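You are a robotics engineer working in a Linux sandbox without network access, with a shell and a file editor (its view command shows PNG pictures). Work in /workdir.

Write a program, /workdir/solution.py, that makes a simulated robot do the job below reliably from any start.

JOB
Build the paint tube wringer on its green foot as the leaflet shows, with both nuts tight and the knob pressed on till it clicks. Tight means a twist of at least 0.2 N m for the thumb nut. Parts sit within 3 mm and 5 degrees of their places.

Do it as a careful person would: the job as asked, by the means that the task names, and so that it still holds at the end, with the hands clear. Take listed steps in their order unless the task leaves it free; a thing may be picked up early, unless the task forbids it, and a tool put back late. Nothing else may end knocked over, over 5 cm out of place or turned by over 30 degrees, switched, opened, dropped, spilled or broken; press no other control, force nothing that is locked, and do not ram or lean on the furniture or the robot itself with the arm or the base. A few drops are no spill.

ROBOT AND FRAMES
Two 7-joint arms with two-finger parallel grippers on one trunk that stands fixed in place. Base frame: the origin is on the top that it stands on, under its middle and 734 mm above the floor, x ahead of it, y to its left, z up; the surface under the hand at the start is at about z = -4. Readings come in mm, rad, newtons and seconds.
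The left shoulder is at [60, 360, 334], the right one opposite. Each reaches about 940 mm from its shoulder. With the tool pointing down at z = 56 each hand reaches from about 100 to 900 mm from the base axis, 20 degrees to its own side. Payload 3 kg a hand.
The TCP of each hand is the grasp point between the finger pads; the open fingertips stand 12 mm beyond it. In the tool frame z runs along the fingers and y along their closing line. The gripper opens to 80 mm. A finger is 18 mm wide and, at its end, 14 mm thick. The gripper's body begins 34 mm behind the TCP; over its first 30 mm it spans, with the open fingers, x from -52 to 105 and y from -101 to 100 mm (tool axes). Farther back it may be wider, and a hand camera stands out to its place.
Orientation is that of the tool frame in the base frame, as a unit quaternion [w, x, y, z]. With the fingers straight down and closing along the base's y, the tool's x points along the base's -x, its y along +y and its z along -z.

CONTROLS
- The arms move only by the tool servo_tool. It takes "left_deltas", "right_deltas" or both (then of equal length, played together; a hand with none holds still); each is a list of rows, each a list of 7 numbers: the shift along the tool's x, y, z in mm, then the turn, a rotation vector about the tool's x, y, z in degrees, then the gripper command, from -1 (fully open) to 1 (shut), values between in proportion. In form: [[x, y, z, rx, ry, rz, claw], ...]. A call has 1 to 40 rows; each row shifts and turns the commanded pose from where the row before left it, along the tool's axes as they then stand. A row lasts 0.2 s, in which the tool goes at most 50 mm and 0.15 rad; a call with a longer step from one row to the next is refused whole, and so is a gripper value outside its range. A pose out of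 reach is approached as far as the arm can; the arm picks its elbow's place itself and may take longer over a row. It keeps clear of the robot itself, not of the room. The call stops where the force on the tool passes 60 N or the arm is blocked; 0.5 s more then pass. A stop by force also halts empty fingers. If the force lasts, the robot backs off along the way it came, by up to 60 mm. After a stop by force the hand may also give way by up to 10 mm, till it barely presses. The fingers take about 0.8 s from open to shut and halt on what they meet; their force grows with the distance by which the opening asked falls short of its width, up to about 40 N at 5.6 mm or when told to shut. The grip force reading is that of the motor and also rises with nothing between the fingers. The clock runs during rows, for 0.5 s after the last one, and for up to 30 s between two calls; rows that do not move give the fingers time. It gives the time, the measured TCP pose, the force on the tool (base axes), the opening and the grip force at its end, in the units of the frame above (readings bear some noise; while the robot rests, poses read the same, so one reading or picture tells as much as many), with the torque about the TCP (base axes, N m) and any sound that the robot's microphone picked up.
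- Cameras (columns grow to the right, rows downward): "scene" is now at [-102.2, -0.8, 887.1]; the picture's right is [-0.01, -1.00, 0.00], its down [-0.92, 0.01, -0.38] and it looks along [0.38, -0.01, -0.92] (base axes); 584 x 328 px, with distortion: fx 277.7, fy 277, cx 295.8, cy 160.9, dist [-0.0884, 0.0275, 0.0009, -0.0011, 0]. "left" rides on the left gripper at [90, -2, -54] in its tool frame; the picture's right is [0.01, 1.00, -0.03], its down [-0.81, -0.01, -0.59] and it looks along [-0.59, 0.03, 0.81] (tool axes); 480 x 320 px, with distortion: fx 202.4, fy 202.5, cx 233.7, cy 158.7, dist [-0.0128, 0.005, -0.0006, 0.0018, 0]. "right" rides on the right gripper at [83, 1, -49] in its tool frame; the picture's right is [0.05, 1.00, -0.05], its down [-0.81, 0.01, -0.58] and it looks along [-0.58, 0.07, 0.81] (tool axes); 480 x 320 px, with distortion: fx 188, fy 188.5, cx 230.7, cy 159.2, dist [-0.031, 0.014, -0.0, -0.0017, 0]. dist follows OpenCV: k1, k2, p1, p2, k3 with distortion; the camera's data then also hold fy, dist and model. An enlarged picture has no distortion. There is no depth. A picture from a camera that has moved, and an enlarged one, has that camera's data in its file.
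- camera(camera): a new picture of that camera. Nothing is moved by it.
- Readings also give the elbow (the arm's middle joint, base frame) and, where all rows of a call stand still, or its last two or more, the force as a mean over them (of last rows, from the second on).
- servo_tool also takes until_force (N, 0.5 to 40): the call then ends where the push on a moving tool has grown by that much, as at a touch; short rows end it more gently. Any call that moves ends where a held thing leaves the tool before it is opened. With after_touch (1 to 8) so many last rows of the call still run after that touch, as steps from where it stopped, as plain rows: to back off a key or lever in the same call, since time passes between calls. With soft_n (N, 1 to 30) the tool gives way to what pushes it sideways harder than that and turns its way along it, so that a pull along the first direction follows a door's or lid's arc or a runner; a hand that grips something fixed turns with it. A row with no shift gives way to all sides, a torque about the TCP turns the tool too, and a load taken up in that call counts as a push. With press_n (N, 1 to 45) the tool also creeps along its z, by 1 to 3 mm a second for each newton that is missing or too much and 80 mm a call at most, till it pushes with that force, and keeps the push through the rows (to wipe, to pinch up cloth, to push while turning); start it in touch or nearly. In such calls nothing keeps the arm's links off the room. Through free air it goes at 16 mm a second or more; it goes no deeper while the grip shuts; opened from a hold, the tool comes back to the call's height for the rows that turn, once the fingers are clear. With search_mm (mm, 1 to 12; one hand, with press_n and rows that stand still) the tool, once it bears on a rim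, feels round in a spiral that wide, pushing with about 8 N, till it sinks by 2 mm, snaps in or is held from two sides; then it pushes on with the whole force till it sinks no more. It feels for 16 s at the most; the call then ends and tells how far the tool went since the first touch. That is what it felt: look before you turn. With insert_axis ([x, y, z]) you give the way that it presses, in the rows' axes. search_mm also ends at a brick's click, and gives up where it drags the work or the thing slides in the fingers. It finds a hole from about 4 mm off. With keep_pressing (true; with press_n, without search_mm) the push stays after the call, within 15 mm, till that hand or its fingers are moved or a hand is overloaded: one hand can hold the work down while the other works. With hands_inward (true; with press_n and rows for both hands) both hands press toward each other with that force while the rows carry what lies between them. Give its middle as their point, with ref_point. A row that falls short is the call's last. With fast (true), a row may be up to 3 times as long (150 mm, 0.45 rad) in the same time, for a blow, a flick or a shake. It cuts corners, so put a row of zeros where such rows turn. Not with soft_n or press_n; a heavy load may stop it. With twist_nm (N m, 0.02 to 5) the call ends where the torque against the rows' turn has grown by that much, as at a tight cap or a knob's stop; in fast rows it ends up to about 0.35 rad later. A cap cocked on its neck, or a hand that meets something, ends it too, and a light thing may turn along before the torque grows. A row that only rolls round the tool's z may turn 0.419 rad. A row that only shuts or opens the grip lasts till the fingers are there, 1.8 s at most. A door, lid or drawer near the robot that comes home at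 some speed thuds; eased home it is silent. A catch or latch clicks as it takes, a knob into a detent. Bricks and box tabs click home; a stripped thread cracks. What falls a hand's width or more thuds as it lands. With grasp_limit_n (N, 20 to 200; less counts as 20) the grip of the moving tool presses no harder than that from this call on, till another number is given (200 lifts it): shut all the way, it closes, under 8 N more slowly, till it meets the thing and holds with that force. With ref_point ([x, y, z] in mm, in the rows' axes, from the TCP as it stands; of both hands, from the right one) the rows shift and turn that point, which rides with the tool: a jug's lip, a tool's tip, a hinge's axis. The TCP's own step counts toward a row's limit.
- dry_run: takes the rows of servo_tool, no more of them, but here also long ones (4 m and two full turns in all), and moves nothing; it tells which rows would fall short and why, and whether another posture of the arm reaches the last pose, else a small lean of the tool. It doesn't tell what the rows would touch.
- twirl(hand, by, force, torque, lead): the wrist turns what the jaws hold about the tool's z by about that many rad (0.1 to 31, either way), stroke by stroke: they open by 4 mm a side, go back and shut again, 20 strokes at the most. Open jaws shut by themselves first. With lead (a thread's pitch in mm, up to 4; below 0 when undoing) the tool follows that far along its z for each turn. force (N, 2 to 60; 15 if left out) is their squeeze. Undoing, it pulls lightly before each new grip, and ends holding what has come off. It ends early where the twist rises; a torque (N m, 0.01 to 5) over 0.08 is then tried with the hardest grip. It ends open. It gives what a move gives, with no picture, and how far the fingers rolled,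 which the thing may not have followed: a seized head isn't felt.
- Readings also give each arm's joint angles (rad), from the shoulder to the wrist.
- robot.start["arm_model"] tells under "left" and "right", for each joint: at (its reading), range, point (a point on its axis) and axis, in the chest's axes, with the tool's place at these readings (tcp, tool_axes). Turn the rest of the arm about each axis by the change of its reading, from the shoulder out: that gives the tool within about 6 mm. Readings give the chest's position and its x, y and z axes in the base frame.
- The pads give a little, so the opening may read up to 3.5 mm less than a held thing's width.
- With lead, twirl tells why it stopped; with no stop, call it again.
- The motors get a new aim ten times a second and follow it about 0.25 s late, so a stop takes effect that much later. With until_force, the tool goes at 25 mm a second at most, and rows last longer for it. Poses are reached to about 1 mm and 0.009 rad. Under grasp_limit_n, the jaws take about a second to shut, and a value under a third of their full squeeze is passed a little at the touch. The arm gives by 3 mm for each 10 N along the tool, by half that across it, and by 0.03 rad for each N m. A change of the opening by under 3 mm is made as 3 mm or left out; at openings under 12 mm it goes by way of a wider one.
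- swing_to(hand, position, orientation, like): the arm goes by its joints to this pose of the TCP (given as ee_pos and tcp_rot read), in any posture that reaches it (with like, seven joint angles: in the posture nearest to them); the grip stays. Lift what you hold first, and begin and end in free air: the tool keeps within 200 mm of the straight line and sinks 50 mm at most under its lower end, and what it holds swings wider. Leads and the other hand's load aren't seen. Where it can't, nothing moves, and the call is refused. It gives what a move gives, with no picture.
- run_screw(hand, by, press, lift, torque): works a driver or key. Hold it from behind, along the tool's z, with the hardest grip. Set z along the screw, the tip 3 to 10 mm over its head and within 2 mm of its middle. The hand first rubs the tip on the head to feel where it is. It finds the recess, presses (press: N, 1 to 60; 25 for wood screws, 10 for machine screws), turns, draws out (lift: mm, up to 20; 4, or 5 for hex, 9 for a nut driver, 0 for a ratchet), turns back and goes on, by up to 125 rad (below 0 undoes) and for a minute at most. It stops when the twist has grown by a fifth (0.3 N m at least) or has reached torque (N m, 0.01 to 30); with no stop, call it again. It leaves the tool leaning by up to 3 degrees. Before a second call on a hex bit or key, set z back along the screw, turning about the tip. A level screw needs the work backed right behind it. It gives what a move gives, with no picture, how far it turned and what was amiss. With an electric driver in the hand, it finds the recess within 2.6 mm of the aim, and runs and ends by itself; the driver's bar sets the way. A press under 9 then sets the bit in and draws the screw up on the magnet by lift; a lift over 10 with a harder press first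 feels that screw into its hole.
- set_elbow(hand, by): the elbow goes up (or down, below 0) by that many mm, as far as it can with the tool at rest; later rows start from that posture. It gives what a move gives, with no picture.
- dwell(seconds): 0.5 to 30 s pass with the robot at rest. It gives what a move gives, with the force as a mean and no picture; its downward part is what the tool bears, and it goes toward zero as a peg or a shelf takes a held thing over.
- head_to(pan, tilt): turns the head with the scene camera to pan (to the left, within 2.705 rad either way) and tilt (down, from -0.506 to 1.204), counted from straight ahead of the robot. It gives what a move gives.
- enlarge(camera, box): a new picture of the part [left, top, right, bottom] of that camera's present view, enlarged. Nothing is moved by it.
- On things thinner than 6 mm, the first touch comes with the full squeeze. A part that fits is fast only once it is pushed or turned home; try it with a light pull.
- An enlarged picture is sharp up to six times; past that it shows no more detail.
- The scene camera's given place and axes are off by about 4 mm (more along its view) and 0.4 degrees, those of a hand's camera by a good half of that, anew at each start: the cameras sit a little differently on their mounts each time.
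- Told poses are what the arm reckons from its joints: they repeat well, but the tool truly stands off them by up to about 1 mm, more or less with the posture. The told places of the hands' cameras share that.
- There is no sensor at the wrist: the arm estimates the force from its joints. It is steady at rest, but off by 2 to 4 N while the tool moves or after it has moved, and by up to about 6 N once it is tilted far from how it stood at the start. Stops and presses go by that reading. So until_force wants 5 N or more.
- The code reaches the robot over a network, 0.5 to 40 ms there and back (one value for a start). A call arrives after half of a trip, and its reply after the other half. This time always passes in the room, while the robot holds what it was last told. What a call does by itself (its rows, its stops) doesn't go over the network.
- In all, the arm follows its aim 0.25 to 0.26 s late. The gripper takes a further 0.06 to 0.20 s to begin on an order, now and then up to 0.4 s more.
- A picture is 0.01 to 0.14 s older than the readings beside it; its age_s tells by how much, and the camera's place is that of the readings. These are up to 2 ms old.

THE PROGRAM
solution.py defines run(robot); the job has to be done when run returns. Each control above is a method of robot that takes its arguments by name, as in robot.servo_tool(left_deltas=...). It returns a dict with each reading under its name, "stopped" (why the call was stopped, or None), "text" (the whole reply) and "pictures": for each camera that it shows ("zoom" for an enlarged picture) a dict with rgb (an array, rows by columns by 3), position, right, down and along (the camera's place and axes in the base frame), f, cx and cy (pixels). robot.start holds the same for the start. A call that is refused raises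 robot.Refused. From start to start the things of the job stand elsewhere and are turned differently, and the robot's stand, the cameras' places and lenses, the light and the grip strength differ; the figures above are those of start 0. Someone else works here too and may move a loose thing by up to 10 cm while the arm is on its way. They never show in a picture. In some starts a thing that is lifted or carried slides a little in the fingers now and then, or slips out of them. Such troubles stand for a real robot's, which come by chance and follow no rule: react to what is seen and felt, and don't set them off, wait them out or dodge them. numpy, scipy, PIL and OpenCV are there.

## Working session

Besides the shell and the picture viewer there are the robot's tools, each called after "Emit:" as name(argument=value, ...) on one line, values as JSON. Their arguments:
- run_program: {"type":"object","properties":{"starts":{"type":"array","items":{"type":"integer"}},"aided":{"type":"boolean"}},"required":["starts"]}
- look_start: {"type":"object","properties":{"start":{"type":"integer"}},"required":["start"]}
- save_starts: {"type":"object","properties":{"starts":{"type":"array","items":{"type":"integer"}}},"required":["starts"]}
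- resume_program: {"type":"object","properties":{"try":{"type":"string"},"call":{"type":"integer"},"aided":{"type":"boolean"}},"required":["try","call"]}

Start 0 reads:
time_s: 0.0
left_ee_pos: [581.0, 177.2, 330.9]
left_tcp_rot: [0.0, 0.0, 1.0, 0.0]
left_wrist_force: [0.0, 0.0, 0.0]
left_moment: [0.0, 0.0, 0.0]
left_width: 79.9
left_gripper_force: 0.1
left_joint angles: [0.208, 0.016, 0.131, 2.054, -0.002, 1.073, 0.339]
left_elbow: [143.1, 332.0, 648.9]
right_ee_pos: [501.7, -249.1, 388.1]
right_tcp_rot: [0.0, 0.0, 1.0, 0.0]
right_wrist_force: [0.0, 0.0, 0.0]
right_moment: [0.0, 0.0, 0.0]
right_width: 79.9
right_gripper_force: 0.0
right_joint angles: [0.084, -0.321, 0.147, 2.265, 0.049, 1.196, 0.204]
right_elbow: [37.1, -349.9, 659.9]
chest position: [-0.1, 0.1, 333.9]
chest axes: [[1.0, 0.0, 0.0], [0.0, 1.0, 0.0], [0.0, 0.0, 1.0]]
head pan, tilt: [-0.014, 1.18]
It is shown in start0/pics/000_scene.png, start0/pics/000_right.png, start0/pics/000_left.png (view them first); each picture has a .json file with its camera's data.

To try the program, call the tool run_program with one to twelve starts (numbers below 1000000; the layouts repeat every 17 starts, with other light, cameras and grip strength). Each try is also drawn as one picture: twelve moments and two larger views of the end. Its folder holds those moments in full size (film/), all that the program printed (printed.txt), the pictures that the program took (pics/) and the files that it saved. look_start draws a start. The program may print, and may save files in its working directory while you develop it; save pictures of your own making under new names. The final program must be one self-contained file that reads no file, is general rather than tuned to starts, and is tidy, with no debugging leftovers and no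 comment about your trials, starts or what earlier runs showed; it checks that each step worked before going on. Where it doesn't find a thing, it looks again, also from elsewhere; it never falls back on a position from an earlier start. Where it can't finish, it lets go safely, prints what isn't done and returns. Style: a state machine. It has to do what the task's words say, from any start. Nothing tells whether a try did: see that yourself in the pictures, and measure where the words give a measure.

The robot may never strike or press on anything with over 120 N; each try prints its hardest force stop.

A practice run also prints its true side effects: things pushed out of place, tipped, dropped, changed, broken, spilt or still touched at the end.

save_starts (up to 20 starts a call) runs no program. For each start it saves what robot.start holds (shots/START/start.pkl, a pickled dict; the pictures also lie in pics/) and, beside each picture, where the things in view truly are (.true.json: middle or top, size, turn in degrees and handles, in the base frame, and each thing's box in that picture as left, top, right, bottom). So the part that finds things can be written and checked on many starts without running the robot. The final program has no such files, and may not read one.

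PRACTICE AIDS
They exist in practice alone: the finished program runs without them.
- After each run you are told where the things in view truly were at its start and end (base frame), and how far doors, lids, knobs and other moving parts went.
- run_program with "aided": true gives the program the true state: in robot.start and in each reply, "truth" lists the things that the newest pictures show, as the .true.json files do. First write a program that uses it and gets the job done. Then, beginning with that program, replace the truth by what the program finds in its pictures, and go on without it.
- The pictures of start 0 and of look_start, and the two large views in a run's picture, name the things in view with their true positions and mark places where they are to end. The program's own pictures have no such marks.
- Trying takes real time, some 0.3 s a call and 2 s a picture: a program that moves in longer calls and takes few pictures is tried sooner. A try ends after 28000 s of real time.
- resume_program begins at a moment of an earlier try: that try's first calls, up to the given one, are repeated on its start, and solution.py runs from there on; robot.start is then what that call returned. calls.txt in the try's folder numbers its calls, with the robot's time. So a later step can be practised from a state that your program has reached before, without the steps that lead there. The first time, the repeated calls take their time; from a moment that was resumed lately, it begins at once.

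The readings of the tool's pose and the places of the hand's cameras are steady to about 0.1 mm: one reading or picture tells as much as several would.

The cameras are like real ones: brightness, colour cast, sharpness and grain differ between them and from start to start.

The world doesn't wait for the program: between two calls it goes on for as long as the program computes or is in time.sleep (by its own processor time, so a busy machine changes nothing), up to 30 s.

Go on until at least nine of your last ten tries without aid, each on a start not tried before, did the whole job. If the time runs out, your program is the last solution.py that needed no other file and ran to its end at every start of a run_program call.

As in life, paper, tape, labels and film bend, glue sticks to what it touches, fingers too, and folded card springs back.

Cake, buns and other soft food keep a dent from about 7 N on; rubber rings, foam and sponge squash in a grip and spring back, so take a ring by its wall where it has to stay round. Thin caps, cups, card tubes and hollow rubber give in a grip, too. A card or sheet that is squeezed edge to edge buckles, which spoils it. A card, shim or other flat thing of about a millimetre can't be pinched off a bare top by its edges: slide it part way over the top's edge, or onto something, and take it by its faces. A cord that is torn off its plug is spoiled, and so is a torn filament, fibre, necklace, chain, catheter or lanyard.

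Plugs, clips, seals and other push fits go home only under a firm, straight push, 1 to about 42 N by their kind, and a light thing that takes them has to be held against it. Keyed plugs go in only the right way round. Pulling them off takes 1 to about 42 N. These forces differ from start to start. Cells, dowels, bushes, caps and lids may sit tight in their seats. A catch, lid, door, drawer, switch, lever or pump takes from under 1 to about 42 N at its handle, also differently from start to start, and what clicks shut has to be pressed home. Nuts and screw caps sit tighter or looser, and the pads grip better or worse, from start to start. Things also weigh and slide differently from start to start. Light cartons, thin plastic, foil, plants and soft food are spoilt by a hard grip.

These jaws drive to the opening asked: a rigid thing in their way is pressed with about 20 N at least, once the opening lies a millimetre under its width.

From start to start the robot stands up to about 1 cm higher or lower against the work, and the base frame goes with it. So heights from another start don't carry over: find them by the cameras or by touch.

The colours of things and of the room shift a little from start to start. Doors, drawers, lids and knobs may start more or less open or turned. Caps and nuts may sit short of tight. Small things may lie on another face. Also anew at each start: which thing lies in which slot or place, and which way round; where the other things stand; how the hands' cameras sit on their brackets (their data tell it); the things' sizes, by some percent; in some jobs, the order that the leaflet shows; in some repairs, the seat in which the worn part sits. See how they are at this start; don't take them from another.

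```bash
cd /workdir; ls -laR . | head -50; cat start0/pics/*.json; nproc; free -g; python3 -c "import numpy, scipy, cv2, PIL; print(numpy.__version__, scipy.__version__, cv2.__version__, PIL.__version__)"
```

```text
.:
total 16
drwxr-xr-x  4 agent agent 4096 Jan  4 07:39 .
drwxr-xr-x 22 root  root  4096 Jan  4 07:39 ..
drwxr-xr-x  2 agent agent 4096 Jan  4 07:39 pics
drwxr-xr-x  3 agent agent 4096 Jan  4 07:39 start0

./pics:
total 8
drwxr-xr-x 2 agent agent 4096 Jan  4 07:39 .
drwxr-xr-x 4 agent agent 4096 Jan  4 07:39 ..

./start0:
total 12
drwxr-xr-x 3 agent agent 4096 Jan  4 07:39 .
drwxr-xr-x 4 agent agent 4096 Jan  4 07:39 ..
drwxr-xr-x 2 agent agent 4096 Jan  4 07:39 pics

./start0/pics:
total 704
drwxr-xr-x 2 agent agent   4096 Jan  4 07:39 .
drwxr-xr-x 3 agent agent   4096 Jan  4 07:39 ..
-rw-r--r-- 1 agent agent    272 Jan  1  1970 000_left.json
-rw-r--r-- 1 agent agent 219645 Jan  1  1970 000_left.png
-rw-r--r-- 1 agent agent    269 Jan  1  1970 000_right.json
-rw-r--r-- 1 agent agent 221296 Jan  1  1970 000_right.png
-rw-r--r-- 1 agent agent    275 Jan  1  1970 000_scene.json
-rw-r--r-- 1 agent agent 252451 Jan  1  1970 000_scene.png
{"position": [490.5, 176.5, 384.4], "right": [-0.0094, 0.9995, 0.0322], "down": [0.8074, -0.0114, 0.5899], "along": [0.59, 0.0316, -0.8068], "f": 202.4, "cx": 233.7, "cy": 158.7, "fy": 202.5, "dist": [-0.0128, 0.005, -0.0006, 0.0018, 0], "model": "radial", "age_s": 0.041}{"position": [419.4, -248.8, 437.4], "right": [-0.0475, 0.9976, 0.0506], "down": [0.8132, 0.0092, 0.5819], "along": [0.58, 0.0688, -0.8118], "f": 188.0, "cx": 230.7, "cy": 159.2, "fy": 188.5, "dist": [-0.031, 0.014, -0.0, -0.0017, 0], "model": "radial", "age_s": 0.026}{"position": [-102.2, -0.8, 887.1], "right": [-0.0147, -0.9999, 0.0], "down": [-0.9246, 0.0136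, -0.3807], "along": [0.3807, -0.0056, -0.9247], "f": 277.7, "cx": 295.8, "cy": 160.9, "fy": 277.0, "dist": [-0.0884, 0.0275, 0.0009, -0.0011, 0], "model": "radial", "age_s": 0.043}2
               total        used        free      shared  buff/cache   available
Mem:               3           0           3           0           0           3
Swap:              0           0           0
2.3.5 1.16.1 4.12.0 12.3.0
```

View /workdir/start0/pics/000_scene.png

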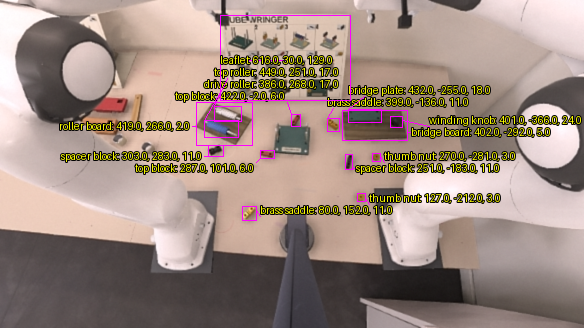

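View /workdir/start0/pics/000_right.png

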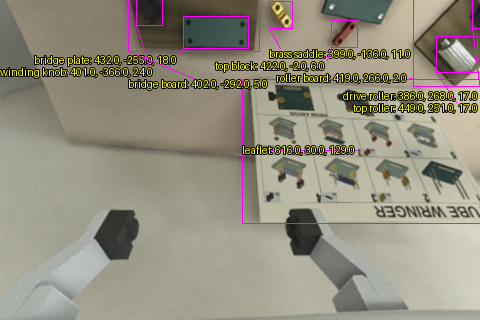

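View /workdir/start0/pics/000_left.png

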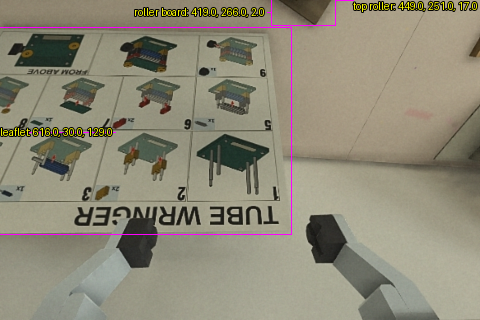

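Emit:
save_starts(starts=[0,1,2,3,4,5,6,7,8,9,10,11,12,13,14,15,16])

```text
shots/0: start.pkl, pics/000_scene.true.json, pics/000_right.true.json, pics/000_left.true.json
shots/1: start.pkl, pics/000_scene.true.json, pics/000_right.true.json, pics/000_left.true.json
shots/2: start.pkl, pics/000_scene.true.json, pics/000_right.true.json, pics/000_left.true.json
shots/3: start.pkl, pics/000_scene.true.json, pics/000_right.true.json, pics/000_left.true.json
shots/4: start.pkl, pics/000_scene.true.json, pics/000_right.true.json, pics/000_left.true.json
shots/5: start.pkl, pics/000_scene.true.json, pics/000_right.true.json, pics/000_left.true.json
shots/6: start.pkl, pics/000_scene.true.json, pics/000_right.true.json, pics/000_left.true.json
shots/7: start.pkl, pics/000_scene.true.json, pics/000_right.true.json, pics/000_left.true.json
shots/8: start.pkl, pics/000_scene.true.json, pics/000_right.true.json, pics/000_left.true.json
shots/9: start.pkl, pics/000_scene.true.json, pics/000_right.true.json, pics/000_left.true.json
shots/10: start.pkl, pics/000_scene.true.json, pics/000_right.true.json, pics/000_left.true.json
shots/11: start.pkl, pics/000_scene.true.json, pics/000_right.true.json, pics/000_left.true.json
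shots/12: start.pkl, pics/000_scene.true.json, pics/000_right.true.json, pics/000_left.true.json
shots/13: start.pkl, pics/000_scene.true.json, pics/000_right.true.json, pics/000_left.true.json
shots/14: start.pkl, pics/000_scene.true.json, pics/000_right.true.json, pics/000_left.true.json
shots/15: start.pkl, pics/000_scene.true.json, pics/000_right.true.json, pics/000_left.true.json
shots/16: start.pkl, pics/000_scene.true.json, pics/000_right.true.json, pics/000_left.true.json
```

```bash
cd /workdir; ls shots/0 shots/0/pics; cat shots/0/pics/000_scene.true.json; echo; python3 -c "
import pickle
s=pickle.load(open('shots/0/start.pkl','rb'))
for k,v in s.items():
    if k=='pictures':
        for c,p in v.items(): print(c,{a:(b if a!='rgb' else b.shape) for a,b in p.items()})
    else: print(k,repr(v))
"
```

```text
shots/0:
pics
start.pkl

shots/0/pics:
000_left.json
000_left.png
000_left.true.json
000_right.json
000_right.png
000_right.true.json
000_scene.json
000_scene.png
000_scene.true.json
{"time_s": 0.0, "things": [{"name": "brass saddle", "centre": [399.0, -136.0, 11.0], "size": [13.0, 44.0, 28.0], "yaw": -42.0, "tilt": 0, "foot_top_z": [-4.0, 25.0], "box": [327, 118, 339, 131]}, {"name": "brass saddle", "centre": [80.0, 152.0, 11.0], "size": [13.0, 44.0, 28.0], "yaw": 47.0, "tilt": 0, "foot_top_z": [-4.0, 25.0], "box": [242, 206, 256, 220]}, {"name": "spacer block", "centre": [303.0, 283.0, 11.0], "size": [13.0, 44.0, 28.0], "yaw": 25.0, "tilt": 0, "foot_top_z": [-4.0, 25.0], "box": [208, 145, 223, 156]}, {"name": "spacer block", "centre": [251.0, -183.0, 11.0], "size": [13.0, 44.0, 28.0], "yaw": -107.0, "tilt": 0, "foot_top_z": [-4.0, 25.0], "box": [345, 154, 352, 169]}, {"name": "top block", "centre": [287.0, 101.0, 6.0], "size": [13.0, 44.0, 19.0], "yaw":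 166.0, "tilt": 0, "foot_top_z": [-4.0, 15.0], "box": [260, 150, 274, 158]}, {"name": "top block", "centre": [422.0, -2.0, 6.0], "size": [13.0, 44.0, 19.0], "yaw": 58.0, "tilt": 0, "foot_top_z": [-4.0, 15.0], "box": [291, 114, 300, 126]}, {"name": "drive roller", "centre": [386.0, 268.0, 17.0], "size": [26.0, 26.0, 136.0], "yaw": 153.0, "tilt": 90, "foot_top_z": [3.0, 32.0], "box": [204, 120, 238, 137]}, {"name": "top roller", "centre": [449.0, 251.0, 17.0], "size": [26.0, 26.0, 114.0], "yaw": -27.0, "tilt": 90, "foot_top_z": [3.0, 32.0], "box": [214, 106, 241, 121]}, {"name": "bridge plate", "centre": [432.0, -255.0, 18.0], "size": [117.0, 45.0, 8.0], "yaw": -89.0, "tilt": 0, "foot_top_z": [14.0, 21.0], "box": [348, 109, 381, 122]}, {"name": "thumb nut", "centre": [127.0, -212.0, 3.0], "size": [26.0, 26.0, 13.0], "yaw": -162.0, "tilt": 0, "foot_top_z": [-4.0, 10.0], "box": [357, 193, 365, 201]}, {"name": "thumb nut", "centre": [270.0, -281.0, 3.0], "size": [26.0, 26.0, 13.0], "yaw": -48.0, "tilt": 0, "foot_top_z": [-4.0, 10.0], "box": [372, 153, 380, 161]}, {"name": "winding knob", "centre": [401.0, -366.0, 24.0], "size": [39.0, 39.0, 28.0], "yaw": 29.0, "tilt": 89, "foot_top_z": [2.0, 46.0], "box": [390, 116, 402, 127]}, {"name": "leaflet", "centre": [616.0, 30.0, 129.0], "size": [421.0, 193.0, 266.0], "yaw": -91.0, "tilt": 0, "foot_top_z": [-4.0, 263.0], "box": [220, 15, 350, 100]}, {"name": "roller board", "centre": [419.0, 266.0, 2.0], "size": [174.0, 118.0, 11.0], "yaw": -117.0, "tilt": 0, "foot_top_z": [-4.0, 8.0], "box": [196, 102, 252, 145]}, {"name": "bridge board", "centre": [402.0, -292.0, 5.0], "size": [227.0, 117.0, 17.0], "yaw": -89.0, "tilt": 0, "foot_top_z": [-4.0, 14.0], "box": [342, 110, 407, 140]}]}
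stopped None
text 'time_s: 0.0\nleft_ee_pos: [581.0, 177.2, 330.9]\nleft_tcp_rot: [0.0, 0.0, 1.0, 0.0]\nleft_wrist_force: [0.0, 0.0, 0.0]\nleft_moment: [0.0, 0.0, 0.0]\nleft_width: 79.9\nleft_gripper_force: 0.1\nleft_joint angles: [0.208, 0.016, 0.131, 2.054, -0.002, 1.073, 0.339]\nleft_elbow: [143.1, 332.0, 648.9]\nright_ee_pos: [501.7, -249.1, 388.1]\nright_tcp_rot: [0.0, 0.0, 1.0, 0.0]\nright_wrist_force: [0.0, 0.0, 0.0]\nright_moment: [0.0, 0.0, 0.0]\nright_width: 79.9\nright_gripper_force: 0.0\nright_joint angles: [0.084, -0.321, 0.147, 2.265, 0.049, 1.196, 0.204]\nright_elbow: [37.1, -349.9, 659.9]\nchest position: [-0.1, 0.1, 333.9]\nchest axes: [[1.0, 0.0, 0.0], [0.0, 1.0, 0.0], [0.0, 0.0, 1.0]]\nhead pan, tilt: [-0.014, 1.18]'
time_s 0.0
left_ee_pos [581.0, 177.2, 330.9]
left_tcp_rot [0.0, 0.0, 1.0, 0.0]
left_wrist_force [0.0, 0.0, 0.0]
left_moment [0.0, 0.0, 0.0]
left_width 79.9
left_gripper_force 0.1
left_joint angles [0.208, 0.016, 0.131, 2.054, -0.002, 1.073, 0.339]
left_elbow [143.1, 332.0, 648.9]
right_ee_pos [501.7, -249.1, 388.1]
right_tcp_rot [0.0, 0.0, 1.0, 0.0]
right_wrist_force [0.0, 0.0, 0.0]
right_moment [0.0, 0.0, 0.0]
right_width 79.9
right_gripper_force 0.0
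right_joint angles [0.084, -0.321, 0.147, 2.265, 0.049, 1.196, 0.204]
right_elbow [37.1, -349.9, 659.9]
chest position [-0.1, 0.1, 333.9]
chest axes [[1.0, 0.0, 0.0], [0.0, 1.0, 0.0], [0.0, 0.0, 1.0]]
head pan, tilt [-0.014, 1.18]
scene {'position': array([-1.022e+02, -8.000e-01,  8.871e+02]), 'right': array([-0.0147, -0.9999,  0.    ]), 'down': array([-0.9246,  0.0136, -0.3807]), 'along': array([ 0.3807, -0.0056, -0.9247]), 'f': 277.7, 'cx': 295.8, 'cy': 160.9, 'fy': 277.0, 'dist': array([-0.0884,  0.0275,  0.0009, -0.0011,  0.    ]), 'model': 'radial', 'age_s': 0.043, 'rgb': (328, 584, 3)}
right {'position': array([ 419.4, -248.8,  437.4]), 'right': array([-0.0475,  0.9976,  0.0506]), 'down': array([0.8132, 0.0092, 0.5819]), 'along': array([ 0.58  ,  0.0688, -0.8118]), 'f': 188.0, 'cx': 230.7, 'cy': 159.2, 'fy': 188.5, 'dist': array([-0.031 ,  0.014 , -0.    , -0.0017,  0.    ]), 'model': 'radial', 'age_s': 0.026, 'rgb': (320, 480, 3)}
left {'position': array([490.5, 176.5, 384.4]), 'right': array([-0.0094,  0.9995,  0.0322]), 'down': array([ 0.8074, -0.0114,  0.5899]), 'along': array([ 0.59  ,  0.0316, -0.8068]), 'f': 202.4, 'cx': 233.7, 'cy': 158.7, 'fy': 202.5, 'dist': array([-0.0128,  0.005 , -0.0006,  0.0018,  0.    ]), 'model': 'radial', 'age_s': 0.041, 'rgb': (320, 480, 3)}
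arm_model {'left': {'at': [0.20787, 0.01518, 0.1302, 2.05373, -0.00244, 1.07268, 0.33842], 'range': [[-2.86234, 2.86234], [-1.72788, 1.72788], [-2.86234, 2.86234], [0.10472, 3.03687], [-2.86234, 2.86234], [-0.57596, 3.12414], [-3.64774, 2.07694]], 'point': [[60.0, 360.0, 0.0], [60.0, 360.0, 0.0], [64.7, 359.0, 316.0], [142.5, 331.7, 314.8], [497.9, 206.5, 203.8], [497.9, 206.5, 203.8], [580.9, 177.3, 96.8]], 'axis': [[0.0, 0.0, -1.0], [0.2063, 0.9785, 0.0], [-0.0149, 0.0031, -0.9999], [0.3315, 0.9434, -0.002], [-0.8286, 0.2922, 0.4776], [0.3326, 0.9431, 0.0001], [-0.0002, 0.0, 1.0]], 'slides': [False, False, False, False, False, False, False], 'tcp': [581.0, 177.3, -3.2], 'tool_axes': [[-1.0, 0.0007, -0.0002], [0.0007, 1.0, 0.0], [0.0002, 0.0, -1.0]]}, 'right': {'at': [0.08395, -0.32027, 0.14661, 2.26456, 0.04939, 1.19485, 0.20508], 'range': [[-2.86234, 2.86234], [-1.72788, 1.72788], [-2.86234, 2.86234], [0.10472, 3.03687], [-2.86234, 2.86234], [-0.57596, 3.12414], [-3.64774, 2.07694]], 'point': [[60.0, -360.0, 0.0], [60.0, -360.0, 0.0], [-39.1, -368.4, 300.0], [37.0, -349.8, 325.7], [415.5, -267.0, 261.2], [415.5, -267.0, 261.2], [501.6, -249.1, 154.1]], 'axis': [[0.0, 0.0, 1.0], [-0.0839, 0.9965, 0.0], [-0.3137, -0.0264, 0.9491], [-0.2212, 0.9742, -0.046], [0.9105, 0.1894, -0.3675], [-0.2036, 0.9791, 0.0], [-0.0003, -0.0001, -1.0]], 'slides': [False, False, False, False, False, False, False], 'tcp': [501.6, -249.1, 54.1], 'tool_axes': [[-1.0, 0.0, 0.0003], [0.0, 1.0, -0.0001], [-0.0003, -0.0001, -1.0]]}}
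```

Emit:
look_start(start=1)

```text
time_s: 0.0
left_ee_pos: [575.9, 144.5, 321.7]
left_tcp_rot: [0.0, 0.0, 1.0, 0.0]
left_wrist_force: [0.0, 0.0, 0.0]
left_moment: [0.0, 0.0, 0.0]
left_width: 80.0
left_gripper_force: 0.1
left_joint angles: [0.328, 0.044, 0.07, 2.042, -0.003, 1.056, 0.398]
left_elbow: [148.9, 323.9, 646.1]
right_ee_pos: [501.6, -228.8, 304.5]
right_tcp_rot: [0.0, 0.0, 1.0, 0.0]
right_wrist_force: [0.0, 0.0, 0.0]
right_moment: [0.0, 0.0, 0.0]
right_width: 80.0
right_gripper_force: 0.1
right_joint angles: [0.166, -0.229, 0.119, 2.398, 0.033, 0.97, 0.264]
right_elbow: [65.9, -349.1, 660.2]
chest position: [0.1, -0.1, 334.0]
chest axes: [[1.0, 0.0, 0.0], [0.0, 1.0, 0.0], [0.0, 0.0, 1.0]]
head pan, tilt: [-0.126, 1.117]
pictures: runs/002_start1/pics/000_scene.png, runs/002_start1/pics/000_right.png, runs/002_start1/pics/000_left.png
```

```bash
cd /workdir; cat > solution.py <<'EOF'
import numpy as np, pickle
def run(robot):
    out=[]
    for cam,box in [("scene",[215,10,355,105]),("scene",[220,20,290,60]),("scene",[280,20,350,60]),("scene",[220,45,290,85]),("scene",[280,45,350,85]),("scene",[220,65,290,105]),("scene",[280,65,350,105]),
        ("scene",[245,105,345,165]),("scene",[185,98,285,160]),("scene",[320,100,420,175]),
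        ("left",[0,20,300,240]),("left",[185,125,285,205]),("left",[95,125,195,205]),("left",[0,125,100,205]),
        ("left",[185,70,285,140]),("left",[100,70,200,140]),("left",[20,70,120,140]),("left",[185,25,285,85]),("left",[95,25,195,85]),("left",[0,25,100,85])]:
        r=robot.enlarge(camera=cam,box=box)
        p=r["pictures"]["zoom"]
        print(box,{a:(b if a!='rgb' else b.shape) for a,b in p.items()})
    print(r["text"])
    print(r.keys())
EOF
```

```text
(no output)
```

Emit:
run_program(starts=[0])

```text
start 0: the program ran to its end; ended at 0 s after 20 calls; force stops 0; side effects: none; picture: runs/003_start0/film.png
truly, at the start (base frame, mm): brass saddle middle [399.0, -136.0, 11.0], turned -42.0 degrees; brass saddle middle [80.0, 152.0, 11.0], turned 47.0 degrees; spacer block middle [303.0, 283.0, 11.0], turned 25.0 degrees; spacer block middle [251.0, -183.0, 11.0], turned -107.0 degrees; top block middle [287.0, 101.0, 6.0], turned 166.0 degrees; top block middle [422.0, -2.0, 6.0], turned 58.0 degrees; drive roller middle [386.0, 268.0, 17.0], turned 153.0 degrees; top roller middle [449.0, 251.0, 17.0], turned -27.0 degrees; bridge plate middle [432.0, -255.0, 18.0], turned -89.0 degrees; thumb nut middle [127.0, -212.0, 3.0], turned -162.0 degrees; thumb nut middle [270.0, -281.0, 3.0], turned -48.0 degrees; winding knob middle [401.0, -366.0, 24.0], turned 29.0 degrees; leaflet middle [616.0, 30.0, 129.0], turned -91.0 degrees; roller board middle [419.0, 266.0, 2.0], turned -117.0 degrees; bridge board middle [402.0, -292.0, 5.0], turned -89.0 degrees
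truly, at the end (base frame, mm): brass saddle middle [399.0, -136.0, 11.0], turned -42.0 degrees; brass saddle middle [80.0, 152.0, 11.0], turned 47.0 degrees; spacer block middle [303.0, 283.0, 11.0], turned 25.0 degrees; spacer block middle [251.0, -183.0, 11.0], turned -107.0 degrees; top block middle [287.0, 101.0, 6.0], turned 166.0 degrees; top block middle [422.0, -2.0, 6.0], turned 58.0 degrees; drive roller middle [386.0, 268.0, 17.0], turned 153.0 degrees; top roller middle [449.0, 251.0, 17.0], turned -27.0 degrees; bridge plate middle [432.0, -255.0, 18.0], turned -89.0 degrees; thumb nut middle [127.0, -212.0, 3.0], turned -162.0 degrees; thumb nut middle [270.0, -281.0, 3.0], turned -48.0 degrees; winding knob middle [401.0, -366.0, 24.0], turned 29.0 degrees; leaflet middle [616.0, 30.0, 129.0], turned -91.0 degrees; roller board middle [419.0, 266.0, 2.0], turned -117.0 degrees; bridge board middle [402.0, -292.0, 5.0], turned -89.0 degrees
 0.9995,  0.0322]), 'down': array([ 0.8072, -0.0117,  0.5903]), 'along': array([ 0.5903,  0.0314, -0.8066]), 'f': 808.0, 'cx': 235.1, 'cy': 134.7, 'age_s': 0.021, 'rgb': (320, 480, 3)}
[95, 125, 195, 205] {'position': array([490.6, 176.5, 384.5]), 'right': array([-0.0091,  0.9995,  0.0322]), 'down': array([ 0.8072, -0.0117,  0.5903]), 'along': array([ 0.5903,  0.0314, -0.8066]), 'f': 803.8, 'cx': 595.0, 'cy': 134.3, 'age_s': 0.021, 'rgb': (320, 480, 3)}
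[0, 125, 100, 205] {'position': array([490.6, 176.5, 384.5]), 'right': array([-0.0091,  0.9995,  0.0322]), 'down': array([ 0.8072, -0.0117,  0.5903]), 'along': array([ 0.5903,  0.0314, -0.8066]), 'f': 799.8, 'cx': 975.0, 'cy': 134.0, 'age_s': 0.031, 'rgb': (320, 480, 3)}
[185, 70, 285, 140] {'position': array([490.6, 176.5, 384.5]), 'right': array([-0.0091,  0.9995,  0.0322]), 'down': array([ 0.8072, -0.0117,  0.5903]), 'along': array([ 0.5903,  0.0314, -0.8066]), 'f': 921.9, 'cx': 234.6, 'cy': 404.9, 'age_s': 0.041, 'rgb': (320, 480, 3)}
[100, 70, 200, 140] {'position': array([490.6, 176.5, 384.5]), 'right': array([-0.0092,  0.9995,  0.0322]), 'down': array([ 0.8072, -0.0116,  0.5903]), 'along': array([ 0.5903,  0.0314, -0.8066]), 'f': 917.6, 'cx': 622.6, 'cy': 404.9, 'age_s': 0.028, 'rgb': (320, 480, 3)}
[20, 70, 120, 140] {'position': array([490.6, 176.5, 384.5]), 'right': array([-0.0092,  0.9995,  0.0322]), 'down': array([ 0.8072, -0.0116,  0.5903]), 'along': array([ 0.5903,  0.0314, -0.8066]), 'f': 914.4, 'cx': 988.1, 'cy': 404.5, 'age_s': 0.048, 'rgb': (320, 480, 3)}
[185, 25, 285, 85] {'position': array([490.6, 176.5, 384.5]), 'right': array([-0.0092,  0.9995,  0.0322]), 'down': array([ 0.8072, -0.0116,  0.5903]), 'along': array([ 0.5903,  0.0314, -0.8066]), 'f': 967.8, 'cx': 234.8, 'cy': 657.3, 'age_s': 0.048, 'rgb': (320, 480, 3)}
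[95, 25, 195, 85] {'position': array([490.6, 176.5, 384.5]), 'right': array([-0.0092,  0.9995,  0.0322]), 'down': array([ 0.8072, -0.0116,  0.5903]), 'along': array([ 0.5903,  0.0315, -0.8066]), 'f': 957.5, 'cx': 663.8, 'cy': 653.3, 'age_s': 0.035, 'rgb': (320, 480, 3)}
[0, 25, 100, 85] {'position': array([490.6, 176.5, 384.5]), 'right': array([-0.0092,  0.9995,  0.0322]), 'down': array([ 0.8072, -0.0116,  0.5903]), 'along': array([ 0.5903,  0.0315, -0.8066]), 'f': 952.1, 'cx': 1114.9, 'cy': 651.7, 'age_s': 0.045, 'rgb': (320, 480, 3)}
4.70 times; it has an f, cx and cy of its own
dict_keys(['stopped', 'text', '4.70 times; it has an f, cx and cy of its own', 'pictures'])
```

```bash
cd /workdir; ls runs/003_start0 runs/003_start0/pics runs/003_start0/film; cat > mont.py <<'EOF'
import sys, cv2, numpy as np
def montage(files, out, cols=3, rot=False, scale=1.0, label=True):
    ims=[]
    for f in files:
        im=cv2.imread(f) if isinstance(f,str) else f
        if rot: im=im[::-1,::-1].copy()
        if scale!=1: im=cv2.resize(im,None,fx=scale,fy=scale,interpolation=cv2.INTER_CUBIC if scale>1 else cv2.INTER_AREA)
        if label and isinstance(f,str): cv2.putText(im,'/'.join(f.split('/')[-3:]).replace('/pics',''),(2,12),cv2.FONT_HERSHEY_SIMPLEX,0.4,(0,255,255),1)
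        ims.append(im)
    h=max(i.shape[0] for i in ims); w=max(i.shape[1] for i in ims)
    rows=(len(ims)+cols-1)//cols
    M=np.zeros((rows*h,cols*w,3),np.uint8)
    for k,i in enumerate(ims):
        M[(k//cols)*h:(k//cols)*h+i.shape[0],(k%cols)*w:(k%cols)*w+i.shape[1]]=i
    cv2.imwrite(out,M)
if __name__=="__main__":
    import argparse
    a=argparse.ArgumentParser(); a.add_argument('out'); a.add_argument('files',nargs='+'); a.add_argument('-c',type=int,default=3); a.add_argument('-r',action='store_true'); a.add_argument('-s',type=float,default=1)
    a=a.parse_args(); montage(a.files,a.out,a.c,a.r,a.s)
EOF
cd runs/003_start0/pics; ls *zoom.png | head -30
```

```text
runs/003_start0:
calls.txt
film
film.png
pics
printed.txt
solution.py

runs/003_start0/film:
00_0s.png
01_0s.png
02_0s.png
03_0s.png
04_0s.png
05_0s.png
06_0s.png
07_0s.png
08_0s.png
09_0s.png
10_0s.png
11_0s.png

runs/003_start0/pics:
000_left.json
000_left.png
000_right.json
000_right.png
000_scene.json
000_scene.png
001_zoom.json
001_zoom.png
002_zoom.json
002_zoom.png
003_zoom.json
003_zoom.png
004_zoom.json
004_zoom.png
005_zoom.json
005_zoom.png
006_zoom.json
006_zoom.png
007_zoom.json
007_zoom.png
008_zoom.json
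008_zoom.png
009_zoom.json
009_zoom.png
010_zoom.json
010_zoom.png
011_zoom.json
011_zoom.png
012_zoom.json
012_zoom.png
013_zoom.json
013_zoom.png
014_zoom.json
014_zoom.png
015_zoom.json
015_zoom.png
016_zoom.json
016_zoom.png
017_zoom.json
017_zoom.png
018_zoom.json
018_zoom.png
019_zoom.json
019_zoom.png
020_zoom.json
020_zoom.png
001_zoom.png
002_zoom.png
003_zoom.png
004_zoom.png
005_zoom.png
006_zoom.png
007_zoom.png
008_zoom.png
009_zoom.png
010_zoom.png
011_zoom.png
012_zoom.png
013_zoom.png
014_zoom.png
015_zoom.png
016_zoom.png
017_zoom.png
018_zoom.png
019_zoom.png
020_zoom.png
```

View /workdir/runs/003_start0/film.png

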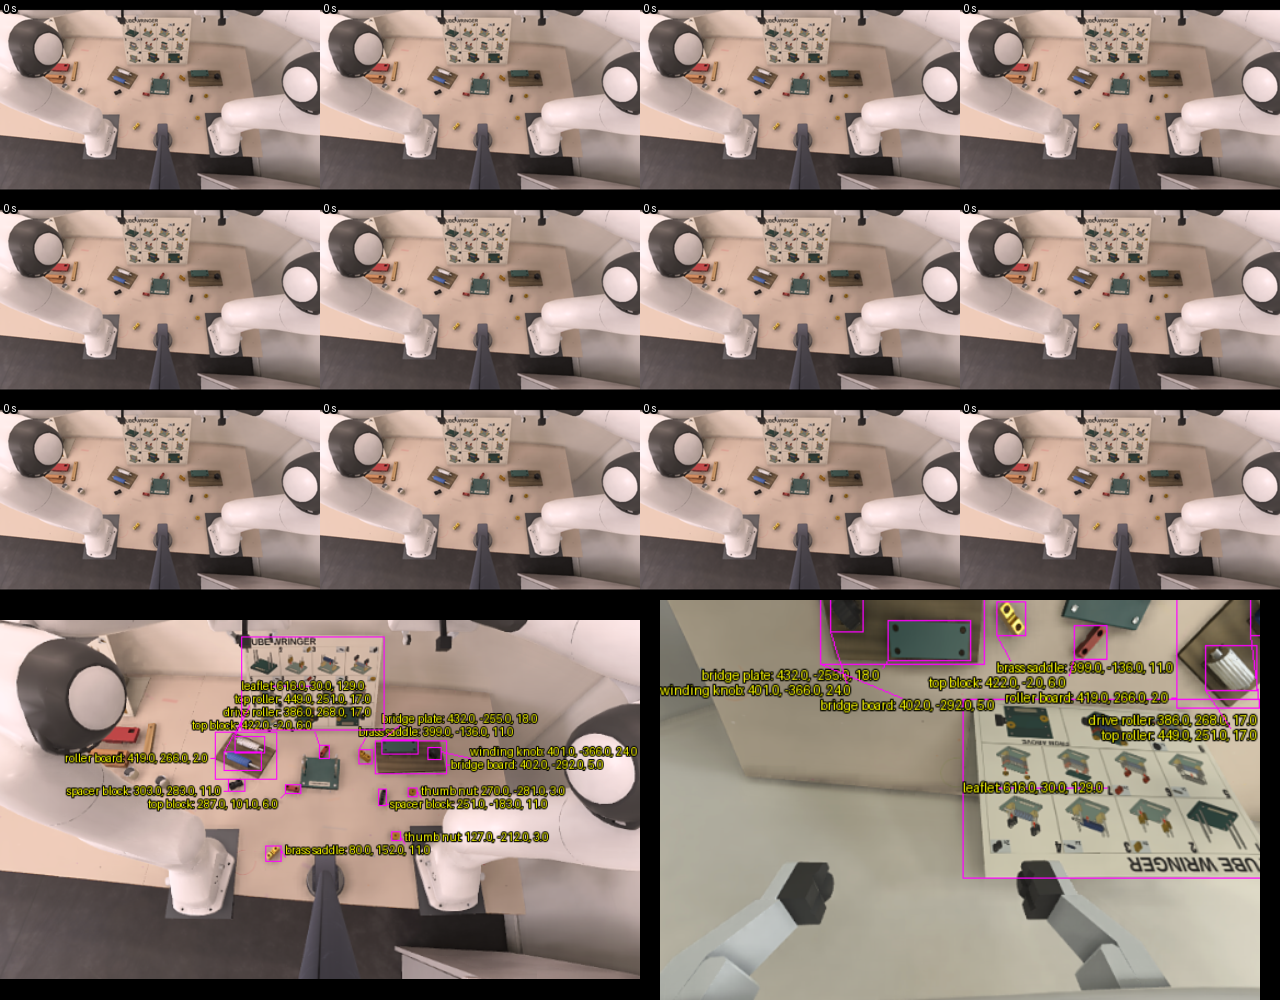

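```bash
cd /workdir; P=runs/003_start0/pics; python3 mont.py /tmp/a.png $P/00[2-7]_zoom.png -c 2; python3 mont.py /tmp/b.png $P/008_zoom.png $P/009_zoom.png $P/010_zoom.png $P/001_zoom.png -c 2 -s 1.4;  python3 mont.py /tmp/c.png $P/01[2-9]_zoom.png $P/020_zoom.png -c 3 -r -s 1.2
```

```text
(no output)
```

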